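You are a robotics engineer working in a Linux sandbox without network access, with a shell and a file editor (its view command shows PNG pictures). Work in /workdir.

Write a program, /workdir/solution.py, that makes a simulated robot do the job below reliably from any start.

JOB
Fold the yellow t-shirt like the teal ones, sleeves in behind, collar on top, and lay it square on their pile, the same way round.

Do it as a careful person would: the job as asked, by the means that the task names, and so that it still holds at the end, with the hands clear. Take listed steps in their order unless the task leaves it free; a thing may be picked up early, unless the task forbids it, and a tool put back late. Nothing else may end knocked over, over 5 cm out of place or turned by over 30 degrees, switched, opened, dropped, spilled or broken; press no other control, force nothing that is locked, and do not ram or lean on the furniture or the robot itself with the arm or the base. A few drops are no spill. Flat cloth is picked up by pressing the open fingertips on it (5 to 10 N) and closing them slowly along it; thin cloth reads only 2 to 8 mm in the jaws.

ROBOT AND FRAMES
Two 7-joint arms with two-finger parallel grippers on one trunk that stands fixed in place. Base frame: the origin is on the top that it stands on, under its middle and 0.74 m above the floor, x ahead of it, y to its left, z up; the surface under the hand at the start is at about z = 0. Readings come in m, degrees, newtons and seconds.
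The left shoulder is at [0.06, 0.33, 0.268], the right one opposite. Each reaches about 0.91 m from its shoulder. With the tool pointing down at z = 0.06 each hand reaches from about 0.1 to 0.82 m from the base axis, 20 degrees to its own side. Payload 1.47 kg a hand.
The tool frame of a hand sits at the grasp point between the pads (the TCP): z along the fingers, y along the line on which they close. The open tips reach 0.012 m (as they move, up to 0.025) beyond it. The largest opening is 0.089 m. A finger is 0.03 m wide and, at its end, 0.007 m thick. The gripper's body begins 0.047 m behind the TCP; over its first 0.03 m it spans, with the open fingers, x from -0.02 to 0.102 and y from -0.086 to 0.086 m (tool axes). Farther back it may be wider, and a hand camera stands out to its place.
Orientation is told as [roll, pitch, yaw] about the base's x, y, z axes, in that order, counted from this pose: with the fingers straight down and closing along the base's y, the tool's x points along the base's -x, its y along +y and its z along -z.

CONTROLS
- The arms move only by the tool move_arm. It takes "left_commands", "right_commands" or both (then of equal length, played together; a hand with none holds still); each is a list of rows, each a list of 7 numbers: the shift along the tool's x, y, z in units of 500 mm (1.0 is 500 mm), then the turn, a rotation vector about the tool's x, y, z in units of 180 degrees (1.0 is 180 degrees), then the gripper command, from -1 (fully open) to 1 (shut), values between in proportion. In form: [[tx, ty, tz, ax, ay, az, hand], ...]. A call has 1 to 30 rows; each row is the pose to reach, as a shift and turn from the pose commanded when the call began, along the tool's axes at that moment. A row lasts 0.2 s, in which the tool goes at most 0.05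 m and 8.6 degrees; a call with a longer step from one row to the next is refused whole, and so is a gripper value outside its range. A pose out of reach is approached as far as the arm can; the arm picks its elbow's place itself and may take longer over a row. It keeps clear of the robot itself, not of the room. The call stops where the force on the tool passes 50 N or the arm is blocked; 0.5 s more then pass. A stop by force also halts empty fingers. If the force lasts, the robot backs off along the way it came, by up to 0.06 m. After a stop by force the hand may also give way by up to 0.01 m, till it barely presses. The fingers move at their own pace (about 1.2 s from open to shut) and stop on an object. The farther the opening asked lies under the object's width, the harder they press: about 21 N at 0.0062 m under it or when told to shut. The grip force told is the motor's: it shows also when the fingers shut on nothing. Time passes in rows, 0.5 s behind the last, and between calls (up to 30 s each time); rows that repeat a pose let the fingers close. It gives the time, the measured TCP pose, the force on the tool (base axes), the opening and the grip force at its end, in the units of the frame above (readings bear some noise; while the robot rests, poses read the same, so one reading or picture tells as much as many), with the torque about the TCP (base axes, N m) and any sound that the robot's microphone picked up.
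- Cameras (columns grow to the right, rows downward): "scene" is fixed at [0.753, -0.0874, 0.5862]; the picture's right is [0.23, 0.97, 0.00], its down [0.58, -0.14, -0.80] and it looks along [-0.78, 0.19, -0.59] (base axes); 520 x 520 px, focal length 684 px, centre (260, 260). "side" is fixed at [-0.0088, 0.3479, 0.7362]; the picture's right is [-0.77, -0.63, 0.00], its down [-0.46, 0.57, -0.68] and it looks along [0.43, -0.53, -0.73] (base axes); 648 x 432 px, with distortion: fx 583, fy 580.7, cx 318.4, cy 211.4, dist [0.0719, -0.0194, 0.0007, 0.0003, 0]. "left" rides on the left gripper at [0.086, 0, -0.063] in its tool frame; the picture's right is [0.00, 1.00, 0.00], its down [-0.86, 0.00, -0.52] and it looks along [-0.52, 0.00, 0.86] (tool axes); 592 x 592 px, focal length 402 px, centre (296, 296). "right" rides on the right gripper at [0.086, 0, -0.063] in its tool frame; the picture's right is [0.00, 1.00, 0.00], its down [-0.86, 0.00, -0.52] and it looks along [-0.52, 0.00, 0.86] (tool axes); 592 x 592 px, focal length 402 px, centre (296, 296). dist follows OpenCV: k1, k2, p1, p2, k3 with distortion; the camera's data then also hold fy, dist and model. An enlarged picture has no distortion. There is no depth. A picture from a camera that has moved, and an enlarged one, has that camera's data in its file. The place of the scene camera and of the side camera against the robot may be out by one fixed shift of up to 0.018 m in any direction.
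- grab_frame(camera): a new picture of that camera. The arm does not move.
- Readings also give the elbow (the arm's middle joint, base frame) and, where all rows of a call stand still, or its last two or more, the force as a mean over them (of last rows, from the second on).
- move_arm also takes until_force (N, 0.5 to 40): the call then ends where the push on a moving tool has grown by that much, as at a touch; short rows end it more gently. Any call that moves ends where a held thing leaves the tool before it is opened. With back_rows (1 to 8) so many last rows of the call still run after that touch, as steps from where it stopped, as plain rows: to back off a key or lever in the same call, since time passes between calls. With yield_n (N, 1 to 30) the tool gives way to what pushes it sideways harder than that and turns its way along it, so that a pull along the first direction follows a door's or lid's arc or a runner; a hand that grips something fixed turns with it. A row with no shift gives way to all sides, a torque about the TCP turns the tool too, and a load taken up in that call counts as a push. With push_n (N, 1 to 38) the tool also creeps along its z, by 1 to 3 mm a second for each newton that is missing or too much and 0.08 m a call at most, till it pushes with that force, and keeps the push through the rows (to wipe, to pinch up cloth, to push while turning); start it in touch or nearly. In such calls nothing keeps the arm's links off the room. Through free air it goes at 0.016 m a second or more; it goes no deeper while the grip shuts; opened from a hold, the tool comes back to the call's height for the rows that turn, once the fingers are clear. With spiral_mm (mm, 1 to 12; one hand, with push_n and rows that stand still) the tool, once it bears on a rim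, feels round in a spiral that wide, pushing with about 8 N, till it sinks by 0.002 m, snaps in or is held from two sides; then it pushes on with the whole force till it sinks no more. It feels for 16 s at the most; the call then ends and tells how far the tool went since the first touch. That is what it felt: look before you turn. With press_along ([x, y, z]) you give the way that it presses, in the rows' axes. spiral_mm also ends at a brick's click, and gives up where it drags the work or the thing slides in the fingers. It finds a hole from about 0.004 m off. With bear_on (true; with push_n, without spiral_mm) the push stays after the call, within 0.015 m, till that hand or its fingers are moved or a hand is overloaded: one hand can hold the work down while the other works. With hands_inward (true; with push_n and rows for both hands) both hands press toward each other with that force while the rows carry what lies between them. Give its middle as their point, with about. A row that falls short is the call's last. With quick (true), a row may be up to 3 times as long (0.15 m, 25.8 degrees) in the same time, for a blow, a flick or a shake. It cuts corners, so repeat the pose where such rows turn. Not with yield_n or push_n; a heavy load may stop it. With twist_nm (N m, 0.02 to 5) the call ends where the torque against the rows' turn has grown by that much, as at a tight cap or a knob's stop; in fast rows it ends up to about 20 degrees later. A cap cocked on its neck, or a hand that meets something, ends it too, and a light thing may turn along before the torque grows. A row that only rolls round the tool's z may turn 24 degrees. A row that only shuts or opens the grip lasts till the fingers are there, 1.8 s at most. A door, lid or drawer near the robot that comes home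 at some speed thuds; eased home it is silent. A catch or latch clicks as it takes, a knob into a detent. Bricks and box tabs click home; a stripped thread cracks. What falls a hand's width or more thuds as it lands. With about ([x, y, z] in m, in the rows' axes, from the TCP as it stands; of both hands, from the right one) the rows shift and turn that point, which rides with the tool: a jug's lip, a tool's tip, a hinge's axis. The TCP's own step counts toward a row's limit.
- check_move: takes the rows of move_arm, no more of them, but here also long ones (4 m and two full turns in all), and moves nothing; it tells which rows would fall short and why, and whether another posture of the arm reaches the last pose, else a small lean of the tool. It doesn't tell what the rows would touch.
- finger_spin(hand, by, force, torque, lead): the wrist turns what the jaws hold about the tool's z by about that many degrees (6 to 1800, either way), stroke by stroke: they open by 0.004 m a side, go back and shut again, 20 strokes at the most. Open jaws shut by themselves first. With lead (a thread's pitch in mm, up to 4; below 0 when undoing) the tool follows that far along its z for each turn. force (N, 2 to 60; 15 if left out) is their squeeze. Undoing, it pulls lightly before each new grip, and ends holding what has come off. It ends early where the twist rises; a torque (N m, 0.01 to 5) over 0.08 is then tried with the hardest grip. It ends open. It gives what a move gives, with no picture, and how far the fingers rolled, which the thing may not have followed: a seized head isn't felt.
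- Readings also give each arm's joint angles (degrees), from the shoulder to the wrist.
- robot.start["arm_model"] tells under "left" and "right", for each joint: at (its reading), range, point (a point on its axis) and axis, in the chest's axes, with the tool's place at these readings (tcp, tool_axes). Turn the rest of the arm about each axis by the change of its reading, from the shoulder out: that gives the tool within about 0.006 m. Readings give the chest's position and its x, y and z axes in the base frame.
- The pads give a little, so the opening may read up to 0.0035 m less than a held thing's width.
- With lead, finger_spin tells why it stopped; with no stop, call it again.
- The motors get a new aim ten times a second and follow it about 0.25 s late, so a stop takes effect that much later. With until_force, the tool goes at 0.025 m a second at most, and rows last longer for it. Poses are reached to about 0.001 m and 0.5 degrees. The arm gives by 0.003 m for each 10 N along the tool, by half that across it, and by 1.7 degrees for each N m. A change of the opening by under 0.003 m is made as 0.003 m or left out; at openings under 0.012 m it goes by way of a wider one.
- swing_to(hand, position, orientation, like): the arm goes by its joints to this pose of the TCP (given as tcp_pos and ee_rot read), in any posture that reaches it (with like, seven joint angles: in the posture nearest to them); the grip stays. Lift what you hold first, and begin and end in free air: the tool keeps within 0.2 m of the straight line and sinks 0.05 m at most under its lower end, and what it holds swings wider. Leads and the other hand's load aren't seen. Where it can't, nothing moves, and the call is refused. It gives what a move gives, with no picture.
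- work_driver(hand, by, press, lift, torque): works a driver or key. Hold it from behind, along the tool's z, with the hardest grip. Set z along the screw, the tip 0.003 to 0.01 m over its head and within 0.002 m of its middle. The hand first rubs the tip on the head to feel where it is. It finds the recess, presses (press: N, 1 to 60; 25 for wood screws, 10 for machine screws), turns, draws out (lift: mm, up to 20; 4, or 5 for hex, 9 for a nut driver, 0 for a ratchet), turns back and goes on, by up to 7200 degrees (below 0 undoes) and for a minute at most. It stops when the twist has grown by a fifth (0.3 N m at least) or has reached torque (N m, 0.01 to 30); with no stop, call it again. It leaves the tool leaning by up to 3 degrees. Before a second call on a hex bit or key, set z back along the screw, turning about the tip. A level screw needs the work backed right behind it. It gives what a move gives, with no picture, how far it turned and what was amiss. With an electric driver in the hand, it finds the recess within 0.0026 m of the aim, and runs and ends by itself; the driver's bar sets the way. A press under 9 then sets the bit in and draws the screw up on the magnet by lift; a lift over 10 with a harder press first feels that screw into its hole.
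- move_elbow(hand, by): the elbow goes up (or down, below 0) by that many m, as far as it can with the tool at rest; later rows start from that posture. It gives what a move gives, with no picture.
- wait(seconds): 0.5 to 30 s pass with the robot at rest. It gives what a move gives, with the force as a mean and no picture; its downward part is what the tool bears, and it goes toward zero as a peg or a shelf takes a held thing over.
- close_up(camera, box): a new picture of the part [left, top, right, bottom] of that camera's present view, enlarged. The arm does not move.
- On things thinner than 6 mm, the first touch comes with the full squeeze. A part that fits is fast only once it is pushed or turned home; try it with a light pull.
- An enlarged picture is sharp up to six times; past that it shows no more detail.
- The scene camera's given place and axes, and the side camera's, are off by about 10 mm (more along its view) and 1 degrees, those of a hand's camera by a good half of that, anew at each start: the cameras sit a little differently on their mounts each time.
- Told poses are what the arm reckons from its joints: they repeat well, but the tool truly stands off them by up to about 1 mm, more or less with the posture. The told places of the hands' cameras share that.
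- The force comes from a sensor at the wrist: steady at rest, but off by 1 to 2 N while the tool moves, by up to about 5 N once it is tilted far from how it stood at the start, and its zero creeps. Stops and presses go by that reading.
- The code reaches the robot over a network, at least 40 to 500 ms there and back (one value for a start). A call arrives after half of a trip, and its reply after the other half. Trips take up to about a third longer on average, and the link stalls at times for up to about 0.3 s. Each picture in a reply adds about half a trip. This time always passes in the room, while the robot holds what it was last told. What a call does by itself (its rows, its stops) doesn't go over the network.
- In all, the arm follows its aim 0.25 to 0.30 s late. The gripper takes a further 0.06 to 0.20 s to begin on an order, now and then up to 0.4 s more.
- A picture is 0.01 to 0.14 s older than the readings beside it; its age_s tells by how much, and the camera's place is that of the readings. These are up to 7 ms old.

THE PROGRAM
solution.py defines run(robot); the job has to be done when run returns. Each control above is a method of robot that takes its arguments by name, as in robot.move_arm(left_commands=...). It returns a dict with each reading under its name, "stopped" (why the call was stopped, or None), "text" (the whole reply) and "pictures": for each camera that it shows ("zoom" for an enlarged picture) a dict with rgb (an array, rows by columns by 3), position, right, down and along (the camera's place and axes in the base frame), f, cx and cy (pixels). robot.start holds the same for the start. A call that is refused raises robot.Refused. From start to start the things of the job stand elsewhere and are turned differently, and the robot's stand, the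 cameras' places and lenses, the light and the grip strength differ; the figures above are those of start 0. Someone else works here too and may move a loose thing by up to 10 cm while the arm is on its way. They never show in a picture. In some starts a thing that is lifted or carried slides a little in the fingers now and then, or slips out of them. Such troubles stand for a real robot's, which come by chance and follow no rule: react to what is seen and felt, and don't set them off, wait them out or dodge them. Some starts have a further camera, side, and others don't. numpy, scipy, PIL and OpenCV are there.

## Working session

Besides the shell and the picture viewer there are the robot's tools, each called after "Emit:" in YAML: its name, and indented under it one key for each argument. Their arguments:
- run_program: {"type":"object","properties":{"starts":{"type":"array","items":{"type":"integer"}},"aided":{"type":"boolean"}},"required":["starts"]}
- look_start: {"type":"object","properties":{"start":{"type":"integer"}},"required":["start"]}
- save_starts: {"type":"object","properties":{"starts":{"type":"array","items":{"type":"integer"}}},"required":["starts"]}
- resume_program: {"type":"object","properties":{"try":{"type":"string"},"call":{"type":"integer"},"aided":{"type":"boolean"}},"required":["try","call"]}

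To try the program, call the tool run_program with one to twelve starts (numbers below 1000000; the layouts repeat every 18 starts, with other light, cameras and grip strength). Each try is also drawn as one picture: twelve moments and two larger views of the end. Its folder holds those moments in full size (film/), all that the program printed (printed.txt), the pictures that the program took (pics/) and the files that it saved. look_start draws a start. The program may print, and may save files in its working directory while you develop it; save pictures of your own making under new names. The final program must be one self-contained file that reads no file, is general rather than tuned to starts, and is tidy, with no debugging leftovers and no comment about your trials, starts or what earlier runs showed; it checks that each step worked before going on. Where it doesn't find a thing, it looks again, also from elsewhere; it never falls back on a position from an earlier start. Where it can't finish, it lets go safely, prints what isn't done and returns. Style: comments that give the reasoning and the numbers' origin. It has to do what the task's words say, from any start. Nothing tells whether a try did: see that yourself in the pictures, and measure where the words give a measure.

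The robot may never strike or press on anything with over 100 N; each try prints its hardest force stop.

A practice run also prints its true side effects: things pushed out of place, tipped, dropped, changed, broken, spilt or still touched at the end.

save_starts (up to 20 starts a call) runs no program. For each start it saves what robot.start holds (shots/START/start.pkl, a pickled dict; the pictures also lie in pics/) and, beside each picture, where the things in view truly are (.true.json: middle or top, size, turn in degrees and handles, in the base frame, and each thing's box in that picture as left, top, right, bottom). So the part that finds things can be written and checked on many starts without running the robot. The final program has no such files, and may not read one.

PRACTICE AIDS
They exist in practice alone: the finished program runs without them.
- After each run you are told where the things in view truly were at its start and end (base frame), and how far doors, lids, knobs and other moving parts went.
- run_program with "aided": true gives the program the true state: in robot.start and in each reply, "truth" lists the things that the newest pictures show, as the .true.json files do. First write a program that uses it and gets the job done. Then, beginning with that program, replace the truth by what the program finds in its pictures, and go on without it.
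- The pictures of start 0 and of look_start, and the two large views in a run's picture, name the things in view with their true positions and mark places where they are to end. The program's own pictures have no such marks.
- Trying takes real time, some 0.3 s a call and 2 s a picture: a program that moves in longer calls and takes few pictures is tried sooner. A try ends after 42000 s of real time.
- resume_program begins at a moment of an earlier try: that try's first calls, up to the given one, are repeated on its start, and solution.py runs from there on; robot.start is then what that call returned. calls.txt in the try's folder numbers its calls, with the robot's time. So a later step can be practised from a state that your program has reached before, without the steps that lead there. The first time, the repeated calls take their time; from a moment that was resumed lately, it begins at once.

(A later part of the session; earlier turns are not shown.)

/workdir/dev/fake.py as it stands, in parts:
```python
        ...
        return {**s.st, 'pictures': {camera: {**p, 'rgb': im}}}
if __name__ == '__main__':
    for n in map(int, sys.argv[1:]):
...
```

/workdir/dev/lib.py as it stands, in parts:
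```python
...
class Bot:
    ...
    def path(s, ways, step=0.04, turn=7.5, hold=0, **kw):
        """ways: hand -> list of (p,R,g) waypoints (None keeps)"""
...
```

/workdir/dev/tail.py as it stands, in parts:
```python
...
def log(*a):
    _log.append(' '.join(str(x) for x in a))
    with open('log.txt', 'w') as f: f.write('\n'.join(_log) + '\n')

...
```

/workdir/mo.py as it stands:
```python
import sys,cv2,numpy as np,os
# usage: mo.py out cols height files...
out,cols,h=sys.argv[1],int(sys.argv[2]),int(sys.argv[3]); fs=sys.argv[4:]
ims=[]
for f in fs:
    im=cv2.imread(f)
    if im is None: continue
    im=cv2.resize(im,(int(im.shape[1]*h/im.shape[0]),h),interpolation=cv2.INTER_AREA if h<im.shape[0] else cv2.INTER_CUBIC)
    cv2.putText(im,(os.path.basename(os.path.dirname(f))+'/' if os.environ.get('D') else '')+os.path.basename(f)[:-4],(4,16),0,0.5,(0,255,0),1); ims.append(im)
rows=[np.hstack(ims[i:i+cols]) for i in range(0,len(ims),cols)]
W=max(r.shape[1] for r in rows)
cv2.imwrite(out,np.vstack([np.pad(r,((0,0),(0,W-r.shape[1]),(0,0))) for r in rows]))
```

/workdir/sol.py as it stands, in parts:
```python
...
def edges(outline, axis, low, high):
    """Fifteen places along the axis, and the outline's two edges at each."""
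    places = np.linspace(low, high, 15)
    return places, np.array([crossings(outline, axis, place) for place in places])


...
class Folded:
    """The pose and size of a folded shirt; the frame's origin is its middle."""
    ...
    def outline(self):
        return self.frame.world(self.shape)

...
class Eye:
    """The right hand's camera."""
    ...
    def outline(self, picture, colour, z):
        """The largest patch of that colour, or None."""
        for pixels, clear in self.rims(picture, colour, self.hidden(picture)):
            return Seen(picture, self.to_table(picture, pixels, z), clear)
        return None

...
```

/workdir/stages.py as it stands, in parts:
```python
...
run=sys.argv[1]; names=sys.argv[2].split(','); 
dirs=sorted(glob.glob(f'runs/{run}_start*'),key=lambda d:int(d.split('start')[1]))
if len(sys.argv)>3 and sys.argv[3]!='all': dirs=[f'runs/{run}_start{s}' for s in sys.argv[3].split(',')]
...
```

```bash
cd /workdir; sed -n 330,525p dev/sol_006.py | cut -c1-220; for d in runs/006_start*; do echo $d $(grep -hE "^(fold|pile)" $d/log.txt | cut -c1-110 | tr '\n' ' '); done
```

```text
        frame = Frame((pit_a + pit_b) / 2, np.degrees(np.arctan2(*(pit_a - pit_b) * [-1, 1])))
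        top, hem = crossings(frame.local(points), 1, 0.0)
        if -top > hem:
            frame, hem = frame.moved(0, 0, 180), -top
        frame = centred(Frame(frame.origin, (frame.yaw + 180) % 360 - 180), points, 0.04, hem - 0.03)
        top, hem = crossings(frame.local(points), 1, 0.0)
        self.frame = frame.moved(top, 0.0)
        self.shape = self.frame.local(points)
        self.length = hem - top
        self.collar = -self.shape[:, 0].min()
        self.cuff = np.mean([self.shape[np.argmax(s * self.shape[:, 1]), 0] for s in (1, -1)])
        self.lopsided = np.percentile(np.abs(gaps(self.shape * [1, -1], self.shape)), 95)


class Pile:
    """The pose and size of the pile; the frame's origin is its middle."""

    def __init__(self, points):
        middle, _, yaw = cv2.minAreaRect(points.astype(np.float32))
        frames = [Frame(middle, (yaw + 90 * k + 180) % 360 - 180) for k in range(4)]

        def neckline(frame):
            ends = edges(frame.local(points), 1, -0.06, 0.06)[1][:, 0]
            return ends[6:9].mean() - (ends[:4].min() + ends[-4:].min()) / 2
        self.notch = sorted(map(neckline, frames))
        frame = centred(max(frames, key=neckline), points, -0.055, 0.06)
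        local = frame.local(points)
        self.frame = frame.moved((local[:, 0].min() + local[:, 0].max()) / 2, 0.0)
        self.shape = self.frame.local(points)
        self.length = np.ptp(local[:, 0])
        self.width = np.diff(edges(self.shape, 0, -0.055, 0.06)[1]).mean()


# ---------------------------------------------------------------- the job

class Job:
    def __init__(self, robot):
        self.arms = Arms(robot)
        self.eye = Eye(self.arms)
        self.aside = (np.array([0.38, 0.28, 0.15]), attitude(180), 0.03)

    def look(self, place, height, yaw, via=None, pitch=20):
        """A picture from above the place, with the left hand out of the way."""
        ways = {"left": [self.aside], "right": [self.eye.pose_over(place, height, yaw, pitch)]}
        if via:
            ways = {hand: [via[hand]] + way for hand, way in ways.items()}
        self.arms.move(**ways)
        return self.eye.picture()

    def survey(self):
        arms, eye = self.arms, self.eye
        arms.swing("left", (self.aside[0] + UP * 0.1, *self.aside[1:]))
        arms.swing("right", eye.pose_over((0.33, -0.03), 0.38, -30, 25))
        pictures = [eye.picture(), self.look((0.35, -0.14), 0.52, -90, pitch=31)]
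        middle = eye.outline(pictures[1], "yellow", 0.003)[0].mean(axis=0)
        self.frame = Frame(middle, 0)
        place = eye.outline(pictures[1], "teal", 0.03)[0].mean(axis=0)
        pile = self.look(place, 0.34, -60, pitch=25)
        place = Pile(eye.outline(pile, "teal", 0.03)[0]).frame.origin
        place = place + [0.03, 0.0]
        arms.move(right=[(np.array([*place, 0.12]), attitude(-70), 0.03), (np.array([*place, 0.065]), attitude(-70), 0.03)])
        arms.play(arms.lines({"right": [(np.array([*place, 0.0]), attitude(-70), 0.03)]}, 0.005), until_force=2)
        self.pile_top = arms.pose("right")[0][2]
        via = {"left": self.aside, "right": (np.array([max(place[0], 0.35), place[1] + 0.1, 0.2]), attitude(-100), WIDE)}
        pictures.append(self.look(middle + [0.05, 0.0], 0.52, -180, via))
        self.residual = eye.calibrate(pictures)
        self.pile = Pile(eye.outline(pile, "teal", self.pile_top - 0.01)[0])
        self.points = eye.outline(pictures[-1], "yellow", 0.003)[0]
        self.shirt = FlatShirt(self.points)
        self.frame = self.shirt.frame

    def fold_side(self, side):
        arms, shirt, frame = self.arms, self.shirt, self.frame
        outline = frame.local(self.points)
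        axes = attitude(frame.yaw + 180)
        out = side * frame.v
        crease = (self.pile.width + K['width']) / 2 + K['side_loss']
        bites, ends = {}, {}
        for hand, own in HANDS.items():
            u, inset = (shirt.length - 0.02, K['side_e']) if own == side else (shirt.cuff + 0.017, K['side_e'] + 0.003)
            v = (side * crossings(outline, 0, u)).max() - inset
            bites[hand] = (frame.at(u, side * v, 0.003), out, axes, K['side_d'])
            z = K['side_z'] + (0.004 if side < 0 and own != side else 0.0)
            ends[hand] = (frame.at(u, side * (2 * (crease + (0 if own == side else K['sleeve_add'])) - v), z), axes)
        ways = {}
        for hand, own in HANDS.items():
            inner, _, _, opening = bites[hand]
            near = inner + UP * 0.11 if own == side else frame.at(0.13, own * 0.08, 0.13)
            ways[hand] = [(near, axes, opening), (inner + out * opening / 2 + UP * 0.03, axes, opening)]
        arms.move(**ways)
        arms.pinch(bites)
        arms.arch(ends, K['side_k'], 12)
        arms.let_go({hand: -out * K['sweep'] + UP * K['sweep_up'] for hand in HANDS})
        via = {hand: (frame.at(0.35 if own == side else 0.13, own * 0.14, 0.12), axes, 0.03) for hand, own in HANDS.items()}
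        self.points = self.eye.outline(self.look(frame.at(0.23, 0), 0.47, frame.yaw - 180, via), "yellow", 0.005)[0]
        if side > 0:
            self.frame, _ = match(shirt.shape[shirt.shape[:, 1] < 0.04][::4], self.points, frame)
        else:
            frame = centred(frame, self.points, 0.04, shirt.length - 0.03)
            self.frame = frame.moved(crossings(frame.local(self.points), 1, 0.0)[0], 0.0)

    def fold_hem(self):
        arms, frame = self.arms, self.frame
        outline = frame.local(self.points)
        bites, ends, ways = {}, {}, {}
        for hand, side in HANDS.items():
            u = crossings(outline, 1, side * 0.06)[1] - 0.02
            v = (side * crossings(outline, 0, u)).max() - K['hem_e']
            axes = turn(frame.u, -side * K['hem_lean']) @ attitude(frame.yaw + 180)
            bites[hand] = (frame.at(u, side * v, 0.006), side * frame.v, axes, K['hem_d'])
            axes2 = turn(frame.v, -K['hem_pitch']) @ turn(frame.u, -side * K['hem_lean2']) @ attitude(frame.yaw + 180)
            ends[hand] = (frame.at(K['hem_end'], side * (v + 0.002), K['hem_z']), axes2)
            ways[hand] = [(frame.at(u, side * 0.12, 0.1), axes, K['hem_d']), (frame.at(u, side * (v + K['hem_d'] / 2), 0.036), axes, K['hem_d'])]
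        arms.move(**ways)
        arms.pinch(bites)
        arms.arch(ends, K['hem_k'], 14)
        arms.let_go({hand: side * frame.v * K['hem_sweep'] + UP * 0.006 for hand, side in HANDS.items()})
        via = {hand: (frame.at(0.16, side * 0.13, 0.15), attitude(frame.yaw + 180), 0.03) for hand, side in HANDS.items()}
        self.points = self.eye.outline(self.look(frame.at(0.12, 0), 0.34, frame.yaw - 90, via), "yellow", 0.012)[0]

    def pick(self):
        arms, frame = self.arms, self.frame
        outline = frame.local(self.points)
        places, ends = edges(outline, 1, -0.055, 0.055)
        slope, fold = np.polyfit(places, ends[:, 1], 1)
        middle = edges(outline, 0, fold - 0.06, fold - 0.02)[1].mean()
        self.fold = fold
        frame = frame.moved(fold + slope * middle, middle, -np.degrees(np.arctan(slope)) / 2)
        axes = turn(frame.v, K['pick_tilt']) @ attitude(frame.yaw - 90)
        e, d = K['pick_e'], K['pick_d']
        if K['scoop']:
            lower = axes[:, 1] * -np.sign(axes[2, 1])
            def at(u, opening, z=0.0):
                return frame.at(u, 0, z - 0.007 * lower[2]) - lower * opening / 2, axes, opening
            arms.move(right=[at(0.012, d, 0.05), at(0.012, d, 0.012)])
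            arms.play(arms.lines({"right": [at(0.012, d, -0.008)]}, 0.005), until_force=2)
            z = arms.pose("right")[0][2] - at(0, d)[0][2]
            arms.move(0.012, right=[at(-e, d, z)])
            arms.play({"right": [(at(-e, max(o, 0.01), z + 0.001)[0], axes, o) for o in [*np.linspace(d, 0, 7)[1:], 0, 0]]})
        else:
            arms.move(right=[(frame.at(d / 2 - e, 0, 0.06), axes, d)])
            arms.pinch({"right": (frame.at(-e, 0, 0.012 + 0.0002 * K['pick_tilt']), frame.u, axes, d)}, K['pick_f'])
        self.hang = fold + self.shirt.collar - e
        upright = attitude(frame.yaw - 90)
        arms.move(0.03, right=[(frame.at(-e - 0.015, 0, 0.08), upright, 0.0), (frame.at(-0.1, 0, 0.16), upright, 0.0), (frame.at(-0.1, 0, self.hang + 0.09), upright, 0.0)])

    def carry(self):
        arms, pile = self.arms, self.pile
        frame, top, hang = pile.frame, self.pile_top, self.hang
        z = top + hang + 0.05
        yaw = (self.frame.yaw - 90 + frame.yaw - 270) / 2
        axes = turn(frame.v, K['lay_t0']) @ attitude(frame.yaw - 270)
        arms.move(0.03, right=[(np.array([0.36, -0.2, z]), attitude(yaw), 0.0), (frame.at(0.02, 0, z), axes, 0.0),
                               (frame.at(-pile.length / 2 - 0.015, 0, z), axes, 0.0)])

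    def lay(self):
        arms, pile = self.arms, self.pile
        frame, top, hang = pile.frame, self.pile_top, self.hang
        near = -pile.length / 2
        reach = pile.length / 2 + (hang + K['pick_e']) / 2 - K['pick_e'] + K['lay_add']
        distance = np.linalg.norm(frame.at(near + reach, 0)[:2] - [0.06, -0.33])
        self.tilt = min(K['lay_t1'], np.interp(distance, [0.38, 0.47], [60, 42]))
        way = []
        for f in np.linspace(0, 1, 15):
            angle = f * np.pi / 2
            radius = (hang - K['lay_over']) * (1 - f) + reach * f - K['lay_sag'] * np.sin(2 * angle)
            axes = turn(frame.v, K['lay_t0'] + f * (self.tilt - K['lay_t0'])) @ attitude(frame.yaw - 270)
            way.append((frame.at(near - 0.015 * (1 - f) + radius * np.sin(angle), 0, top + K['lay_z'] * f + radius * np.cos(angle)), axes, 0.0))
        arms.move(K['lay_step'], right=way)

    def release(self):
        frame = self.pile.frame
        tip, axes, _ = self.arms.pose("right")
        clear = tip + frame.u * 0.04 + UP * 0.02
        way = [(tip, axes, 0.03)] * 3 + [(clear, turn(frame.v, -8) @ axes, 0.03), (clear + UP * 0.07, turn(frame.v, -30) @ axes, 0.03)]
        self.arms.move(0.02, right=way)

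    def inspect(self):
        frame = self.pile.frame
        self.arms.move(right=[self.eye.pose_over(frame.at(0.01, 0), 0.34, frame.yaw - 270, 25)])
        self.eye.picture()

    def do(self):
        self.survey()
        self.fold_side(1)
        self.fold_side(-1)
        self.fold_hem()
        self.pick()
        self.carry()
        self.lay()
        self.release()
        self.inspect()


def run(robot):
    Job(robot).do()
runs/006_start0 pile [ 0.424 -0.3419] 2.3902270661256075 0.18665727560783135 0.16366892675564307 [-0.002 -0.001 0.0027 0. fold 0.17501522069396247 hang 0.15276467018294893
runs/006_start1 pile [ 0.4271 -0.4187] -14.223214873544345 0.18716823279276124 0.16448190262040924 [-0.0022 -0.001 0.0027 0 fold 0.18275353550617826 hang 0.16114558788294955
runs/006_start10 pile [ 0.2697 -0.4325] -31.41422794515241 0.18862138519263807 0.1647942375731596 [-0.0019 -0.0011 0.0024 0.0 fold 0.17666583253300905 hang 0.14946500432988116
runs/006_start12 pile [ 0.376 -0.3656] -4.8064105923218055 0.18859516598351805 0.16592542362106483 [-0.002 -0.0011 0.0029 0 fold 0.17534587437521967 hang 0.15393210312380246
runs/006_start15 pile [ 0.4037 -0.4189] -15.331158440910409 0.18797332374778977 0.1641725057747844 [-0.0022 -0.0012 0.0028 0. fold 0.1799206981984468 hang 0.15802230555647426
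runs/006_start17 pile [ 0.4447 -0.3519] 10.292528764362403 0.18722347632685926 0.16427545932697957 [-0.002 -0.001 0.0028 0. fold 0.18300452284278992 hang 0.1615058286425674
runs/006_start2 pile [ 0.3627 -0.4614] 29.859037851264038 0.18816422880355177 0.1646972458182744 [-0.0019 -0.0009 0.0028 0.0 fold 0.18369113761069958 hang 0.16180942635736864
runs/006_start3 pile [ 0.3921 -0.3354] -5.558267589933769 0.18861728234058742 0.16606422171116997 [-0.0021 -0.001 0.0029 0. fold 0.18255992666343593 hang 0.15579976730417616
runs/006_start4 pile [ 0.346 -0.4738] -8.941531104094311 0.18735054081837782 0.1637156818829724 [-0.0021 -0.001 0.0023 0.0 fold 0.1788848039852504 hang 0.14686338256234932
runs/006_start7 pile [ 0.376 -0.3691] 18.47271282053567 0.18801486056996636 0.16479214122571542 [-0.002 -0.0011 0.0028 0.0 fold 0.18124507356288397 hang 0.1399529248560531
runs/006_start8 pile [ 0.4403 -0.3671] 8.50422039938239 0.1869253636403501 0.16403219725242485 [-0.0022 -0.0011 0.0027 0.007 fold 0.18087360214033113 hang 0.16434000875729868
runs/006_start9 pile [ 0.2766 -0.3899] -10.885212888078472 0.1855289480392121 0.1626807772921966 [-0.0023 -0.0011 0.0028 0.0 fold 0.1765368776732743 hang 0.1441527262916833
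```

```bash
cd /workdir; grep -E "^  >> (fold_hem|pick|find_packet|follow_pile|pinch)" runs/007_start{18,22,24,28,30,32}/log.txt | cut -c10-170; python3 mo.py view/a.png 4 400 runs/007_start{18,22,23,24,28,30,32}/e0.png runs/007_start28/e1.png
```

```text
start18/log.txt:  >> pinch True [0.004, 0.0048]
start18/log.txt:  >> pinch True [0.0036, 0.004]
start18/log.txt:  >> pinch True [0.0036, 0.0036]
start18/log.txt:  >> fold_hem [0.1976 0.0078] 8.4 0.197x0.192 filled 0.87
start18/log.txt:  >> pinch True [0.0043]
start18/log.txt:  >> pick 0.16070815947800893 (0.0, False) op 0.004
start18/log.txt:  >> follow_pile True n 180 rough 0.0039 [ 0.427  -0.3433] 3.5
start18/log.txt:  >> follow_pile False n 0 rough 0.0000 [ 0.427  -0.3433] 3.5
start18/log.txt:  >> find_packet [ 0.4215 -0.3479] 4.8 0.199x0.171 filled 0.88 level 0.041 offset 0.0097
start18/log.txt:  >> follow_pile False n 0 rough 0.0000 [ 0.427  -0.3433] 3.5
start18/log.txt:  >> find_packet [ 0.4236 -0.3494] 6.0 0.202x0.173 filled 0.86 level 0.041 offset 0.0117
start22/log.txt:  >> pinch True [0.0043, 0.0037]
start22/log.txt:  >> pinch True [0.0037, 0.004]
start22/log.txt:  >> pinch True [0.004, 0.004]
start22/log.txt:  >> fold_hem [ 0.1952 -0.0675] 10.4 0.198x0.198 filled 0.86
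start22/log.txt:  >> pinch True [0.0077]
start22/log.txt:  >> pick 0.16064980273655494 (0.0, False) op 0.0059
start22/log.txt:  >> follow_pile True n 142 rough 0.0026 [ 0.3435 -0.4737] -8.8
start22/log.txt:  >> follow_pile False n 0 rough 0.0000 [ 0.3435 -0.4737] -8.8
start22/log.txt:  >> find_packet [ 0.3353 -0.4785] -10.0 0.206x0.176 filled 0.81 level 0.040 offset 0.0144
start22/log.txt:  >> follow_pile False n 0 rough 0.0000 [ 0.3435 -0.4737] -8.8
start22/log.txt:  >> find_packet [ 0.3373 -0.4783] -10.4 0.203x0.177 filled 0.84 level 0.040 offset 0.0122
start24/log.txt:  >> pinch True [0.004, 0.0035]
start24/log.txt:  >> pinch True [0.0035, 0.0064]
start24/log.txt:  >> pinch True [0.004, 0.004]
start24/log.txt:  >> fold_hem [ 0.2341 -0.0021] 0.6 0.198x0.195 filled 0.88
start24/log.txt:  >> pinch True [0.004]
start24/log.txt:  >> pick 0.1619113920934205 (0.0, False) op 0.004
start24/log.txt:  >> follow_pile True n 168 rough 0.0036 [ 0.2842 -0.4326] 2.6
start24/log.txt:  >> follow_pile False n 0 rough 0.0000 [ 0.2842 -0.4326] 2.6
start24/log.txt:  >> find_packet [ 0.2673 -0.4376] 3.0 0.219x0.170 filled 0.81 level 0.037 offset 0.0306
start24/log.txt:  >> pinch True [0.0059]
start24/log.txt:  >> pick 0.17462941223653825 (np.float64(0.03736670403306067), np.True_) op 0.0059
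start24/log.txt:  >> follow_pile True n 171 rough 0.0035 [ 0.2842 -0.4326] 2.6
start24/log.txt:  >> follow_pile False n 0 rough 0.0000 [ 0.2842 -0.4326] 2.6
start24/log.txt:  >> find_packet [ 0.279  -0.4331] -2.2 0.204x0.164 filled 0.84 level 0.037 offset 0.0167
start24/log.txt:  >> follow_pile False n 0 rough 0.0000 [ 0.2842 -0.4326] 2.6
start24/log.txt:  >> find_packet [ 0.2784 -0.4324] -1.6 0.204x0.171 filled 0.84 level 0.037 offset 0.0167
start28/log.txt:  >> pinch True [0.004, 0.0044]
start28/log.txt:  >> pinch True [0.0036, 0.004]
start28/log.txt:  >> pinch True [0.004, 0.0036]
start28/log.txt:  >> fold_hem [ 0.2085 -0.0418] 15.9 0.197x0.194 filled 0.88
start28/log.txt:  >> pinch True [0.0052]
start28/log.txt:  >> pick 0.16057188654993468 (0.0, False) op 0.0048
start28/log.txt:  >> follow_pile False n 266 rough 0.0078 [ 0.271  -0.4333] -31.2
start28/log.txt:  >> follow_pile False n 204 rough 0.0067 [ 0.271  -0.4333] -31.2
start28/log.txt:  >> follow_pile False n 176 rough 0.0078 [ 0.271  -0.4333] -31.2
start28/log.txt:  >> follow_pile True n 68 rough 0.0011 [ 0.271  -0.4333] -31.2
start28/log.txt:  >> follow_pile False n 0 rough 0.0000 [ 0.271  -0.4333] -31.2
start28/log.txt:  >> find_packet [ 0.2637 -0.4302] -29.5 0.208x0.171 filled 0.85 level 0.040 offset 0.0177
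start28/log.txt:  >> follow_pile False n 0 rough 0.0000 [ 0.271  -0.4333] -31.2
start28/log.txt:  >> find_packet [ 0.2658 -0.4291] -30.2 0.208x0.176 filled 0.86 level 0.040 offset 0.0158
start30/log.txt:  >> pinch True [0.004, 0.0036]
start30/log.txt:  >> pinch True [0.0036, 0.004]
start30/log.txt:  >> pinch True [0.0044, 0.0044]
start30/log.txt:  >> fold_hem [0.1746 0.0737] -15.6 0.199x0.193 filled 0.88
start30/log.txt:  >> pinch True [0.004]
start30/log.txt:  >> pick 0.16205682439995442 (0.0, False) op 0.004
start30/log.txt:  >> follow_pile True n 182 rough 0.0035 [ 0.3764 -0.3661] -4.3
start30/log.txt:  >> follow_pile False n 0 rough 0.0000 [ 0.3764 -0.3661] -4.3
start30/log.txt:  >> find_packet [ 0.3605 -0.364 ] -11.3 0.210x0.167 filled 0.82 level 0.041 offset 0.0270
start30/log.txt:  >> pinch True [0.0063]
start30/log.txt:  >> pick 0.16657723392246268 (np.float64(0.041266965596680485), np.True_) op 0.0061
start30/log.txt:  >> follow_pile True n 183 rough 0.0036 [ 0.3764 -0.3661] -4.3
start30/log.txt:  >> follow_pile True n 65 rough 0.0008 [ 0.3764 -0.3661] -4.3
start30/log.txt:  >> find_packet [ 0.3618 -0.3607] -2.5 0.212x0.169 filled 0.79 level 0.041 offset 0.0262
start30/log.txt:  >> pinch True [0.0067]
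start30/log.txt:  >> pick 0.1673655928038014 (np.float64(0.041266965596680485), np.True_) op 0.0067
start30/log.txt:  >> follow_pile True n 173 rough 0.0040 [ 0.3764 -0.3661] -4.3
start30/log.txt:  >> follow_pile True n 82 rough 0.0009 [ 0.3764 -0.3661] -4.3
start30/log.txt:  >> find_packet [ 0.3719 -0.3573] -3.8 0.203x0.162 filled 0.83 level 0.041 offset 0.0132
start30/log.txt:  >> follow_pile True n 79 rough 0.0011 [ 0.3764 -0.3661] -4.3
start30/log.txt:  >> find_packet [ 0.3707 -0.3559] -5.7 0.199x0.175 filled 0.80 level 0.041 offset 0.0144
start32/log.txt:  >> pinch True [0.0041, 0.0043]
start32/log.txt:  >> pinch True [0.0035, 0.0049]
start32/log.txt:  >> pinch True [0.0041, 0.0043]
start32/log.txt:  >> fold_hem [0.1858 0.0375] -3.3 0.189x0.191 filled 0.87
start32/log.txt:  >> pinch True [0.0067]
start32/log.txt:  >> pick 0.15243955583949828 (0.0, False) op 0.0065
start32/log.txt:  >> follow_pile True n 197 rough 0.0034 [ 0.383  -0.3585] 5.3
start32/log.txt:  >> follow_pile False n 0 rough 0.0000 [ 0.383  -0.3585] 5.3
start32/log.txt:  >> find_packet [ 0.3721 -0.3672] 9.8 0.205x0.182 filled 0.83 level 0.041 offset 0.0161
start32/log.txt:  >> follow_pile False n 0 rough 0.0000 [ 0.383  -0.3585] 5.3
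start32/log.txt:  >> find_packet [ 0.3741 -0.3666] 10.4 0.203x0.183 filled 0.84 level 0.041 offset 0.0136
```

View /workdir/view/a.png

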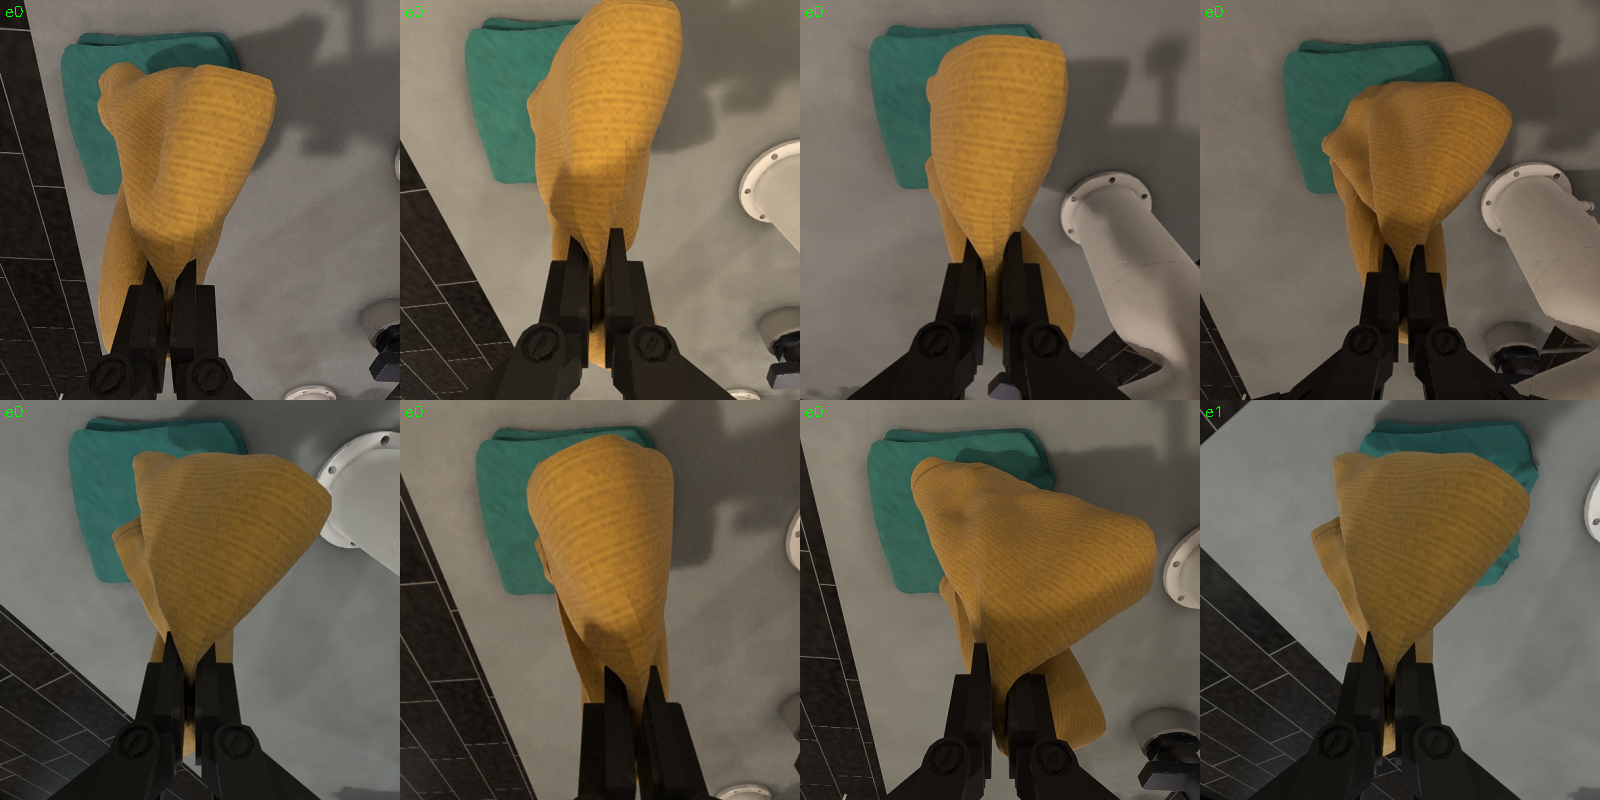

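```bash
cd /workdir; sed -n 12,22p dev/sol_006.py | cut -c1-400; for s in 0 1 2 3 4 7 8 9 10 12 15 17; do d=runs/006_start$s; echo $s $(grep -E "PIC h" $d/log.txt | tail -1 | cut -c1-330); done; grep -m1 "teal" runs/006_start0/log.txt | cut -c1-600; COLS=6 RES=0.0012 python3 stages.py 006 b-0 0,2,12,15,17,3; cp view/a.png view/a1.png;  COLS=6 RES=0.0012 python3 stages.py 007 b-0 18,22,23,24,28,30; python3 -c "
import cv2,numpy as np
a=cv2.imread('view/a1.png');b=cv2.imread('view/a.png');cv2.imwrite('view/a.png',np.vstack([a,b]))"
```

```text
CAMERA_TILT = 31.0

K = dict(side_e=0.030, side_d=0.043, side_k=0.8, side_z=0.014, sweep=0.03, sweep_up=0.003, side_loss=0.003, width=0.003, sleeve_add=0.008,
         hem_e=0.025, hem_d=0.04, hem_lean=8, hem_lean2=14, hem_pitch=-15, hem_end=0.099, hem_k=0.8, hem_z=0.028, hem_sweep=0.0,
         pick_e=0.035, pick_d=0.052, pick_tilt=25, pick_f=9, scoop=0, lay_t0=45, lay_t1=55, lay_over=0.03, lay_sag=0.02, lay_z=0.012, lay_add=0.004,
         lay_step=0.025)


class Trouble(Exception):
    """A step did not work."""

0 59 PIC hr0 {'centre': [0.432, -0.344, 0.053], 'top_z': 0.073, 'own_corners': [[0.331, -0.393, 0.05], [0.327, -0.289, 0.055], [0.426, -0.38, 0.049], [0.418, -0.304, 0.053]], 'lies_open': 0.27, 'neck': [0.332, -0.333, 0.052]}
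1 61 PIC hr0 {'centre': [0.431, -0.422, 0.054], 'top_z': 0.075, 'own_corners': [[0.335, -0.471, 0.042], [0.354, -0.36, 0.049], [0.406, -0.461, 0.045], [0.427, -0.377, 0.055]], 'lies_open': 0.27, 'neck': [0.333, -0.396, 0.042]}
2 54 PIC hr0 {'centre': [0.364, -0.456, 0.054], 'top_z': 0.079, 'own_corners': [[0.315, -0.562, 0.053], [0.278, -0.481, 0.052], [0.374, -0.503, 0.049], [0.336, -0.423, 0.054]], 'lies_open': 0.28, 'neck': [0.27, -0.497, 0.044]}
3 59 PIC hr0 {'centre': [0.396, -0.344, 0.053], 'top_z': 0.076, 'own_corners': [[0.327, -0.372, 0.047], [0.325, -0.293, 0.044], [0.382, -0.381, 0.046], [0.38, -0.302, 0.051]], 'lies_open': 0.27, 'neck': [0.302, -0.343, 0.046]}
4 56 PIC hr0 {'centre': [0.348, -0.472, 0.056], 'top_z': 0.077, 'own_corners': [[0.244, -0.503, 0.05], [0.268, -0.449, 0.064], [0.326, -0.508, 0.051], [0.34, -0.439, 0.053]], 'lies_open': 0.25, 'neck': [0.245, -0.462, 0.066]}
7 60 PIC hr0 {'centre': [0.366, -0.378, 0.055], 'top_z': 0.077, 'own_corners': [[0.28, -0.44, 0.036], [0.264, -0.375, 0.045], [0.373, -0.425, 0.053], [0.338, -0.341, 0.056]], 'lies_open': 0.26, 'neck': [0.273, -0.404, 0.048]}
8 55 PIC hr0 {'centre': [0.472, -0.365, 0.054], 'top_z': 0.079, 'own_corners': [[0.386, -0.433, 0.046], [0.374, -0.33, 0.047], [0.463, -0.402, 0.05], [0.443, -0.328, 0.059]], 'lies_open': 0.27, 'neck': [0.372, -0.374, 0.043]}
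9 55 PIC hr0 {'centre': [0.29, -0.384, 0.056], 'top_z': 0.078, 'own_corners': [[0.195, -0.447, 0.05], [0.203, -0.36, 0.046], [0.279, -0.414, 0.048], [0.274, -0.341, 0.054]], 'lies_open': 0.25, 'neck': [0.196, -0.379, 0.053]}
10 55 PIC hr0 {'centre': [0.27, -0.44, 0.055], 'top_z': 0.076, 'own_corners': [[0.166, -0.43, 0.042], [0.217, -0.371, 0.045], [0.25, -0.465, 0.046], [0.279, -0.398, 0.053]], 'lies_open': 0.25, 'neck': [0.189, -0.389, 0.069]}
12 54 PIC hr0 {'centre': [0.381, -0.36, 0.055], 'top_z': 0.076, 'own_corners': [[0.273, -0.398, 0.05], [0.301, -0.334, 0.05], [0.36, -0.411, 0.051], [0.375, -0.316, 0.059]], 'lies_open': 0.25, 'neck': [0.284, -0.34, 0.062]}
15 60 PIC hr0 {'centre': [0.414, -0.425, 0.054], 'top_z': 0.074, 'own_corners': [[0.324, -0.444, 0.042], [0.35, -0.346, 0.045], [0.392, -0.457, 0.05], [0.414, -0.401, 0.05]], 'lies_open': 0.26, 'neck': [0.314, -0.397, 0.042]}
17 54 PIC hr0 {'centre': [0.46, -0.341, 0.055], 'top_z': 0.078, 'own_corners': [[0.393, -0.437, 0.051], [0.351, -0.337, 0.05], [0.464, -0.379, 0.049], [0.425, -0.304, 0.063]], 'lies_open': 0.27, 'neck': [0.367, -0.379, 0.048]}
{'name': 'folded teal t-shirt', 'centre': [0.425, -0.343, 0.03], 'size': [0.18, 0.199, 0.02], 'yaw': 94.0, 'tilt': 0, 'foot_top_z': [0.02, 0.041]}
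```

View /workdir/view/a.png

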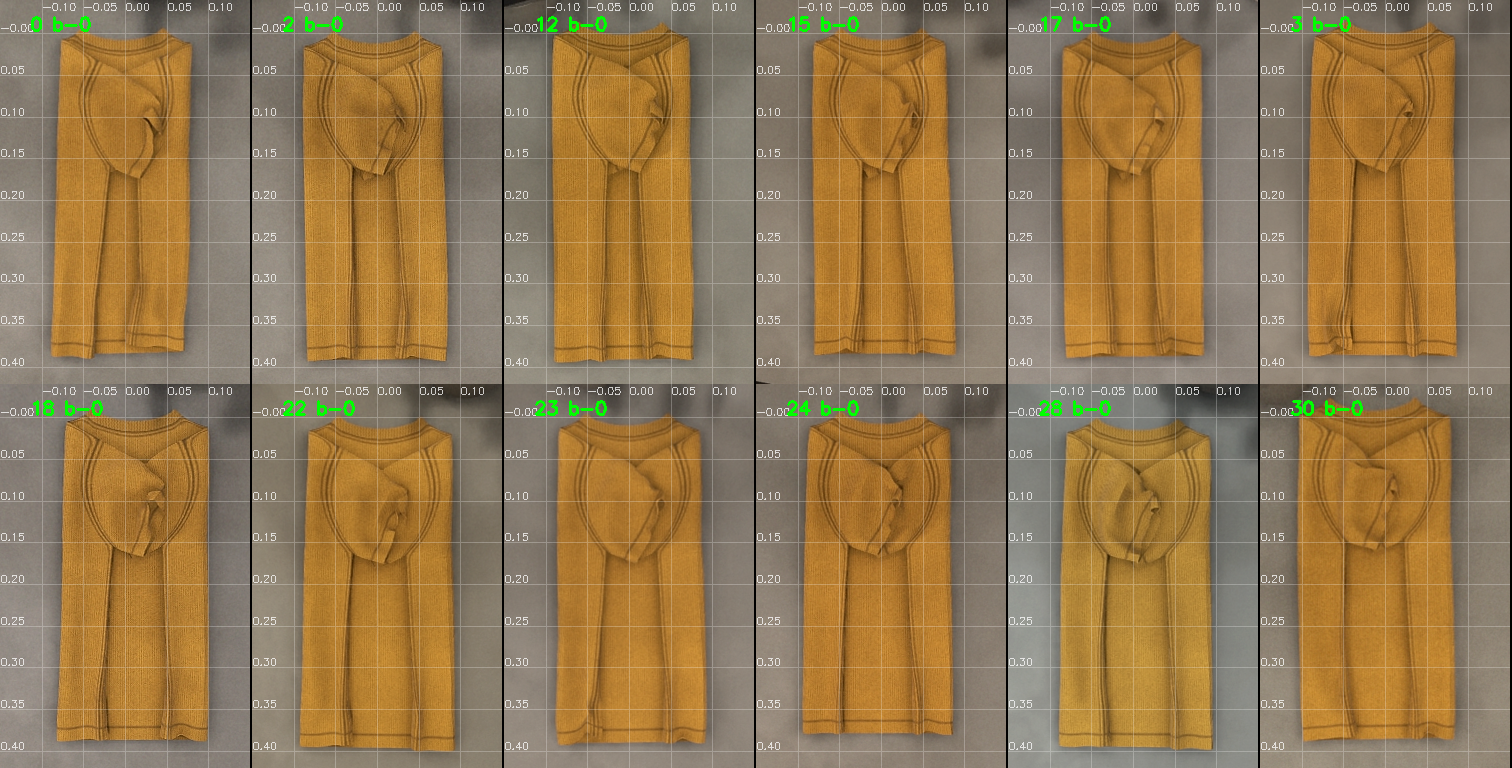

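```bash
cd /workdir; ls runs/006_start0 | tr '\n' ' '; cat > dev/meas.py <<'E'
import sys,re,pickle,glob,numpy as np
sys.path.insert(0,'/workdir'); import sol
np.set_printoptions(precision=3,suppress=True,linewidth=200)
def eye_of(d):
    t=open(d+'/log.txt').read(); e=sol.Eye(None)
    m=re.findall(r'calibrate \S+ \[([^\]]*)\]',t) or re.findall(r' res \S+ \[([^\]]*)\]',t)
    e.error=np.array([float(x) for x in m[-1].split()]); return e
def load(d,n):
    p=pickle.load(open(f'{d}/{n}.pkl','rb')); p.setdefault('opening',0.089); return p
if __name__=='__main__':
  run=sys.argv[1]
  for d in sorted(glob.glob(f'runs/{run}_start*'),key=lambda d:int(d.split('start')[1])):
    out=[]
    try: e=eye_of(d)
    except Exception: continue
    for n,z in [(a.split(':')[0],float(a.split(':')[1])) for a in sys.argv[2:]]:
        try:
            s=e.outline(load(d,n),'yellow',z); f=sol.Folded(s.points)
            w=np.diff(sol.edges(f.shape,0,-0.06,0.06)[1]).ravel()
            out.append(f'{n} {f.length:.3f}x{f.width:.3f} (mid {w.mean():.3f}) f {f.filled:.2f}')
        except Exception as x: out.append(f'{n} -')
    print(d.split('start')[1],' | '.join(out))
E
python3 dev/meas.py 006 c0:0.012 h0:0.053 h1:0.053 hr0:0.053; python3 dev/meas.py 007 c0:0.012 h0:0.053 h1:0.053; grep -E "op 0.0(0|1)" runs/006_start*/log.txt | grep -v " l \[" | awk -F: '{print $1}' | uniq -c | head -0; for s in 0 1 2 3 4 7 8 9 10 12 15 17; do echo $s $(sed -n '/== carry/,/== lay/p' runs/006_start$s/log.txt | grep -m1 " r \[" | grep -o "op [0-9.]*"); done | tr '\n' ';'
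```

```text
a0.pkl a0.png a1.pkl a1.png a2.pkl a2.png a3.pkl a3.png b+0.pkl b+0.png b-0.pkl b-0.png c0.pkl c0.png calls.txt d0.pkl d0.png e0.pkl e0.png f0.pkl f0.png film.png g0.pkl g0.png h0.pkl h0.png hr0.pkl hr0.png log.txt p0.pkl p0.png printed.txt solution.py 0 c0 - | h0 - | h1 - | hr0 -
1 c0 - | h0 - | h1 - | hr0 -
2 c0 - | h0 - | h1 - | hr0 -
3 c0 - | h0 - | h1 - | hr0 -
4 c0 - | h0 - | h1 - | hr0 -
7 c0 - | h0 - | h1 - | hr0 -
8 c0 - | h0 - | h1 - | hr0 -
9 c0 - | h0 - | h1 - | hr0 -
10 c0 - | h0 - | h1 - | hr0 -
12 c0 - | h0 - | h1 - | hr0 -
15 c0 - | h0 - | h1 - | hr0 -
17 c0 - | h0 - | h1 - | hr0 -
18 c0 0.197x0.192 (mid 0.182) f 0.87 | h0 0.199x0.171 (mid 0.168) f 0.88 | h1 0.201x0.172 (mid 0.167) f 0.86
19 c0 - | h0 - | h1 -
22 c0 0.198x0.198 (mid 0.186) f 0.86 | h0 0.175x0.206 (mid 0.187) f 0.82 | h1 0.202x0.177 (mid 0.164) f 0.84
23 c0 0.192x0.186 (mid 0.179) f 0.89 | h0 0.200x0.179 (mid 0.173) f 0.86 | h1 0.198x0.180 (mid 0.174) f 0.87
24 c0 0.198x0.195 (mid 0.185) f 0.88 | h0 0.216x0.168 (mid 0.163) f 0.81 | h1 0.202x0.162 (mid 0.151) f 0.84
28 c0 0.197x0.194 (mid 0.185) f 0.88 | h0 0.208x0.171 (mid 0.166) f 0.85 | h1 0.207x0.175 (mid 0.172) f 0.86
29 c0 - | h0 - | h1 -
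30 c0 0.199x0.193 (mid 0.185) f 0.88 | h0 0.210x0.167 (mid 0.158) f 0.82 | h1 0.212x0.169 (mid 0.151) f 0.79
31 c0 - | h0 - | h1 -
32 c0 0.189x0.191 (mid 0.181) f 0.87 | h0 0.205x0.182 (mid 0.175) f 0.83 | h1 0.202x0.183 (mid 0.175) f 0.84
34 c0 - | h0 - | h1 -
35 c0 - | h0 - | h1 -
0 op 0.0071;1 op 0.0067;2 op 0.0044;3 op 0.0067;4 op 0.0067;7 op 0.0048;8 op 0.0072;9 op 0.0073;10 op 0.0067;12 op 0.0053;15 op 0.0064;17 op 0.0052;
```

```bash
cd /workdir; sed -i "s/p.setdefault('opening',0.089); return p/p.setdefault('opening',0.089); p.update({k:np.array(p[k]) for k in ('position','right','down','along')}); return p/" dev/meas.py; python3 - <<'E'
import sys; sys.path.insert(0,'dev')
from meas import *
d='runs/006_start0'; e=eye_of(d); print(e.error); p=load(d,'c0'); print(p.keys())
s=e.outline(p,'yellow',0.012); f=sol.Folded(s.points)
E
grep -m1 "^shirt" runs/006_start0/log.txt
```

```text
[-0.003 -0.     0.003  0.001  0.006  0.022]
dict_keys(['position', 'right', 'down', 'along', 'f', 'cx', 'cy', 'age_s', 'rgb', 'opening'])
shirt [ 0.1044 -0.0069] 9.613725469955082 L 0.3779261052349429 collar 0.012749449488986462 cuff 0.0858730093443634 lop 0.0008016158041615312 res 0.0005266223121292719 [-0.0033 -0.0002  0.0033  0.0005  0.006   0.0225]Traceback (most recent call last):
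  File "<stdin>", line 4, in <module>
  File "/workdir/sol.py", line 484, in outline
    for pixels, clear in self.rims(picture, colour, self.hidden(picture)):
                                                    ~~~~~~~~~~~^^^^^^^^^
  File "/workdir/sol.py", line 441, in hidden
    half, end = picture["opening"] / 2, tip_reach(picture["opening"]) + 0.005
                ~~~~~~~~~~~~~~~~~~~^~~
TypeError: unsupported operand type(s) for /: 'NoneType' and 'int'
```

```bash
cd /workdir; sed -i "s/p.setdefault('opening',0.089);/p['opening']=p.get('opening') or 0.089;/" dev/meas.py; python3 dev/meas.py 006 c0:0.012 h0:0.053 hr0:0.053; COLS=6 RES=0.001 python3 stages.py 006 hr0
```

```text
0 c0 0.186x0.167 (mid 0.160) f 0.90 | h0 0.196x0.165 (mid 0.159) f 0.89 | hr0 0.198x0.165 (mid 0.159) f 0.90
1 c0 0.195x0.180 (mid 0.169) f 0.87 | h0 0.208x0.169 (mid 0.163) f 0.86 | hr0 0.205x0.170 (mid 0.163) f 0.86
2 c0 0.196x0.176 (mid 0.170) f 0.90 | h0 0.204x0.169 (mid 0.165) f 0.89 | hr0 0.202x0.176 (mid 0.172) f 0.88
3 c0 0.199x0.191 (mid 0.178) f 0.84 | h0 0.194x0.177 (mid 0.171) f 0.88 | hr0 0.193x0.178 (mid 0.170) f 0.88
4 c0 0.192x0.171 (mid 0.163) f 0.88 | h0 0.200x0.164 (mid 0.151) f 0.84 | hr0 0.201x0.166 (mid 0.155) f 0.84
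7 c0 0.196x0.181 (mid 0.168) f 0.83 | h0 0.193x0.160 (mid 0.157) f 0.90 | hr0 0.195x0.162 (mid 0.158) f 0.90
8 c0 0.192x0.174 (mid 0.167) f 0.90 | h0 0.196x0.169 (mid 0.163) f 0.90 | hr0 0.200x0.171 (mid 0.164) f 0.87
9 c0 0.189x0.168 (mid 0.161) f 0.88 | h0 0.194x0.163 (mid 0.155) f 0.88 | hr0 0.195x0.167 (mid 0.161) f 0.89
10 c0 0.190x0.175 (mid 0.166) f 0.87 | h0 0.195x0.166 (mid 0.154) f 0.86 | hr0 0.195x0.170 (mid 0.160) f 0.86
12 c0 0.188x0.165 (mid 0.159) f 0.89 | h0 0.202x0.163 (mid 0.157) f 0.87 | hr0 0.199x0.168 (mid 0.163) f 0.89
15 c0 0.197x0.178 (mid 0.167) f 0.84 | h0 0.204x0.162 (mid 0.158) f 0.89 | hr0 0.201x0.162 (mid 0.158) f 0.90
17 c0 0.194x0.171 (mid 0.166) f 0.91 | h0 0.202x0.168 (mid 0.160) f 0.88 | hr0 0.201x0.170 (mid 0.162) f 0.87
```

View /workdir/view/a.png

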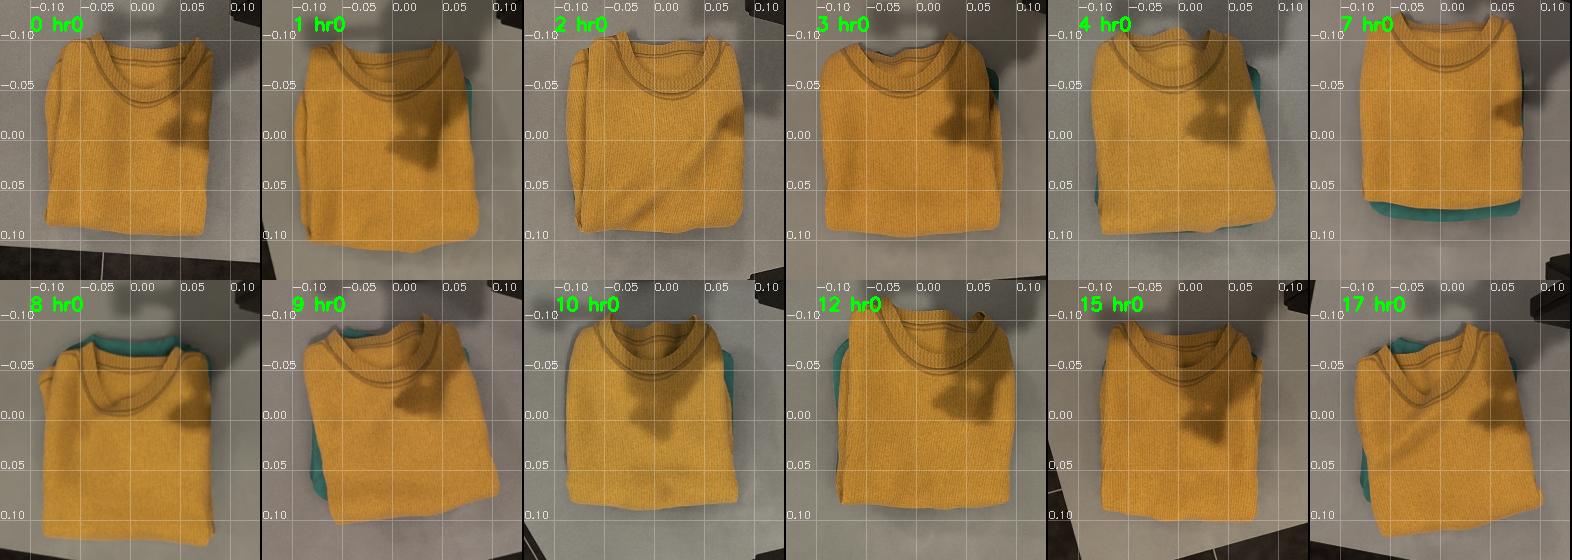

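```bash
cd /workdir; python3 - <<'E'
import json,glob,numpy as np
for n in range(18):
    th={}
    for f in glob.glob(f'shots/{n}/pics/*.true.json'):
        for t in json.load(open(f))['things']: th[t['name']]=t
    t=th['yellow t-shirt']; o=np.array(t['neck'][:2]); u=np.mean(t['own_corners'][:2],0)[:2]-o; u/=np.linalg.norm(u); v=np.array([-u[1],u[0]])
    s=''
    for side in (1,-1):
        p=o+0.105*u+side*0.2165*v; c=p+side*0.086*v-0.02*u
        s+=f' | {p.round(3)} base {np.linalg.norm(p-[0.06,side*0.33]):.3f} corner {np.linalg.norm(c-[0.06,side*0.33]):.3f} reach {np.linalg.norm(p-[0.06,-side*0.33]):.3f}'
    print(n,f'{np.degrees(np.arctan2(u[1],u[0])):.0f}',s)
E
grep -l check_move runs/*/log.txt runs/*/printed.txt dev/*.py 2>/dev/null | head -5
```

```text
0 11  | [0.164 0.222] base 0.150 corner 0.074 reach 0.562 | [ 0.244 -0.203] base 0.223 corner 0.184 reach 0.564
1 11  | [0.236 0.238] base 0.199 corner 0.140 reach 0.594 | [ 0.32  -0.187] base 0.297 corner 0.263 reach 0.579
2 11  | [0.179 0.132] base 0.231 corner 0.144 reach 0.477 | [ 0.259 -0.293] base 0.202 corner 0.202 reach 0.654
3 6  | [0.174 0.252] base 0.138 corner 0.085 reach 0.593 | [ 0.217 -0.179] base 0.218 corner 0.159 reach 0.533
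4 13  | [0.16  0.151] base 0.205 corner 0.116 reach 0.492 | [ 0.255 -0.271] base 0.204 corner 0.197 reach 0.632
5 -5  | [0.216 0.248] base 0.176 corner 0.143 reach 0.599 | [ 0.181 -0.183] base 0.190 corner 0.113 reach 0.527
6 2  | [0.233 0.217] base 0.206 corner 0.152 reach 0.573 | [ 0.251 -0.216] base 0.223 corner 0.177 reach 0.578
7 3  | [0.287 0.243] base 0.243 corner 0.203 reach 0.617 | [ 0.308 -0.189] base 0.285 corner 0.239 reach 0.576
8 -2  | [0.274 0.277] base 0.221 corner 0.201 reach 0.643 | [ 0.256 -0.156] base 0.262 corner 0.194 reach 0.524
9 3  | [0.198 0.23 ] base 0.171 corner 0.115 reach 0.577 | [ 0.221 -0.203] base 0.206 corner 0.151 reach 0.557
10 16  | [0.156 0.169] base 0.188 corner 0.099 reach 0.508 | [ 0.276 -0.247] base 0.231 corner 0.220 reach 0.616
11 8  | [0.178 0.259] base 0.138 corner 0.086 reach 0.600 | [ 0.242 -0.17 ] base 0.242 corner 0.189 reach 0.532
12 -15  | [0.237 0.281] base 0.184 corner 0.184 reach 0.636 | [ 0.128 -0.138] base 0.204 corner 0.117 reach 0.473
13 14  | [0.13  0.213] base 0.137 corner 0.049 reach 0.547 | [ 0.236 -0.207] base 0.214 corner 0.181 reach 0.565
14 -1  | [0.206 0.258] base 0.163 corner 0.128 reach 0.606 | [ 0.196 -0.175] base 0.207 corner 0.134 reach 0.523
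15 11  | [0.177 0.243] base 0.146 corner 0.081 reach 0.585 | [ 0.263 -0.181] base 0.252 corner 0.209 reach 0.550
16 7  | [0.222 0.251] base 0.180 corner 0.132 reach 0.603 | [ 0.273 -0.179] base 0.261 corner 0.213 reach 0.551
17 -11  | [0.269 0.323] base 0.209 corner 0.221 reach 0.685 | [ 0.187 -0.102] base 0.261 corner 0.173 reach 0.451
```

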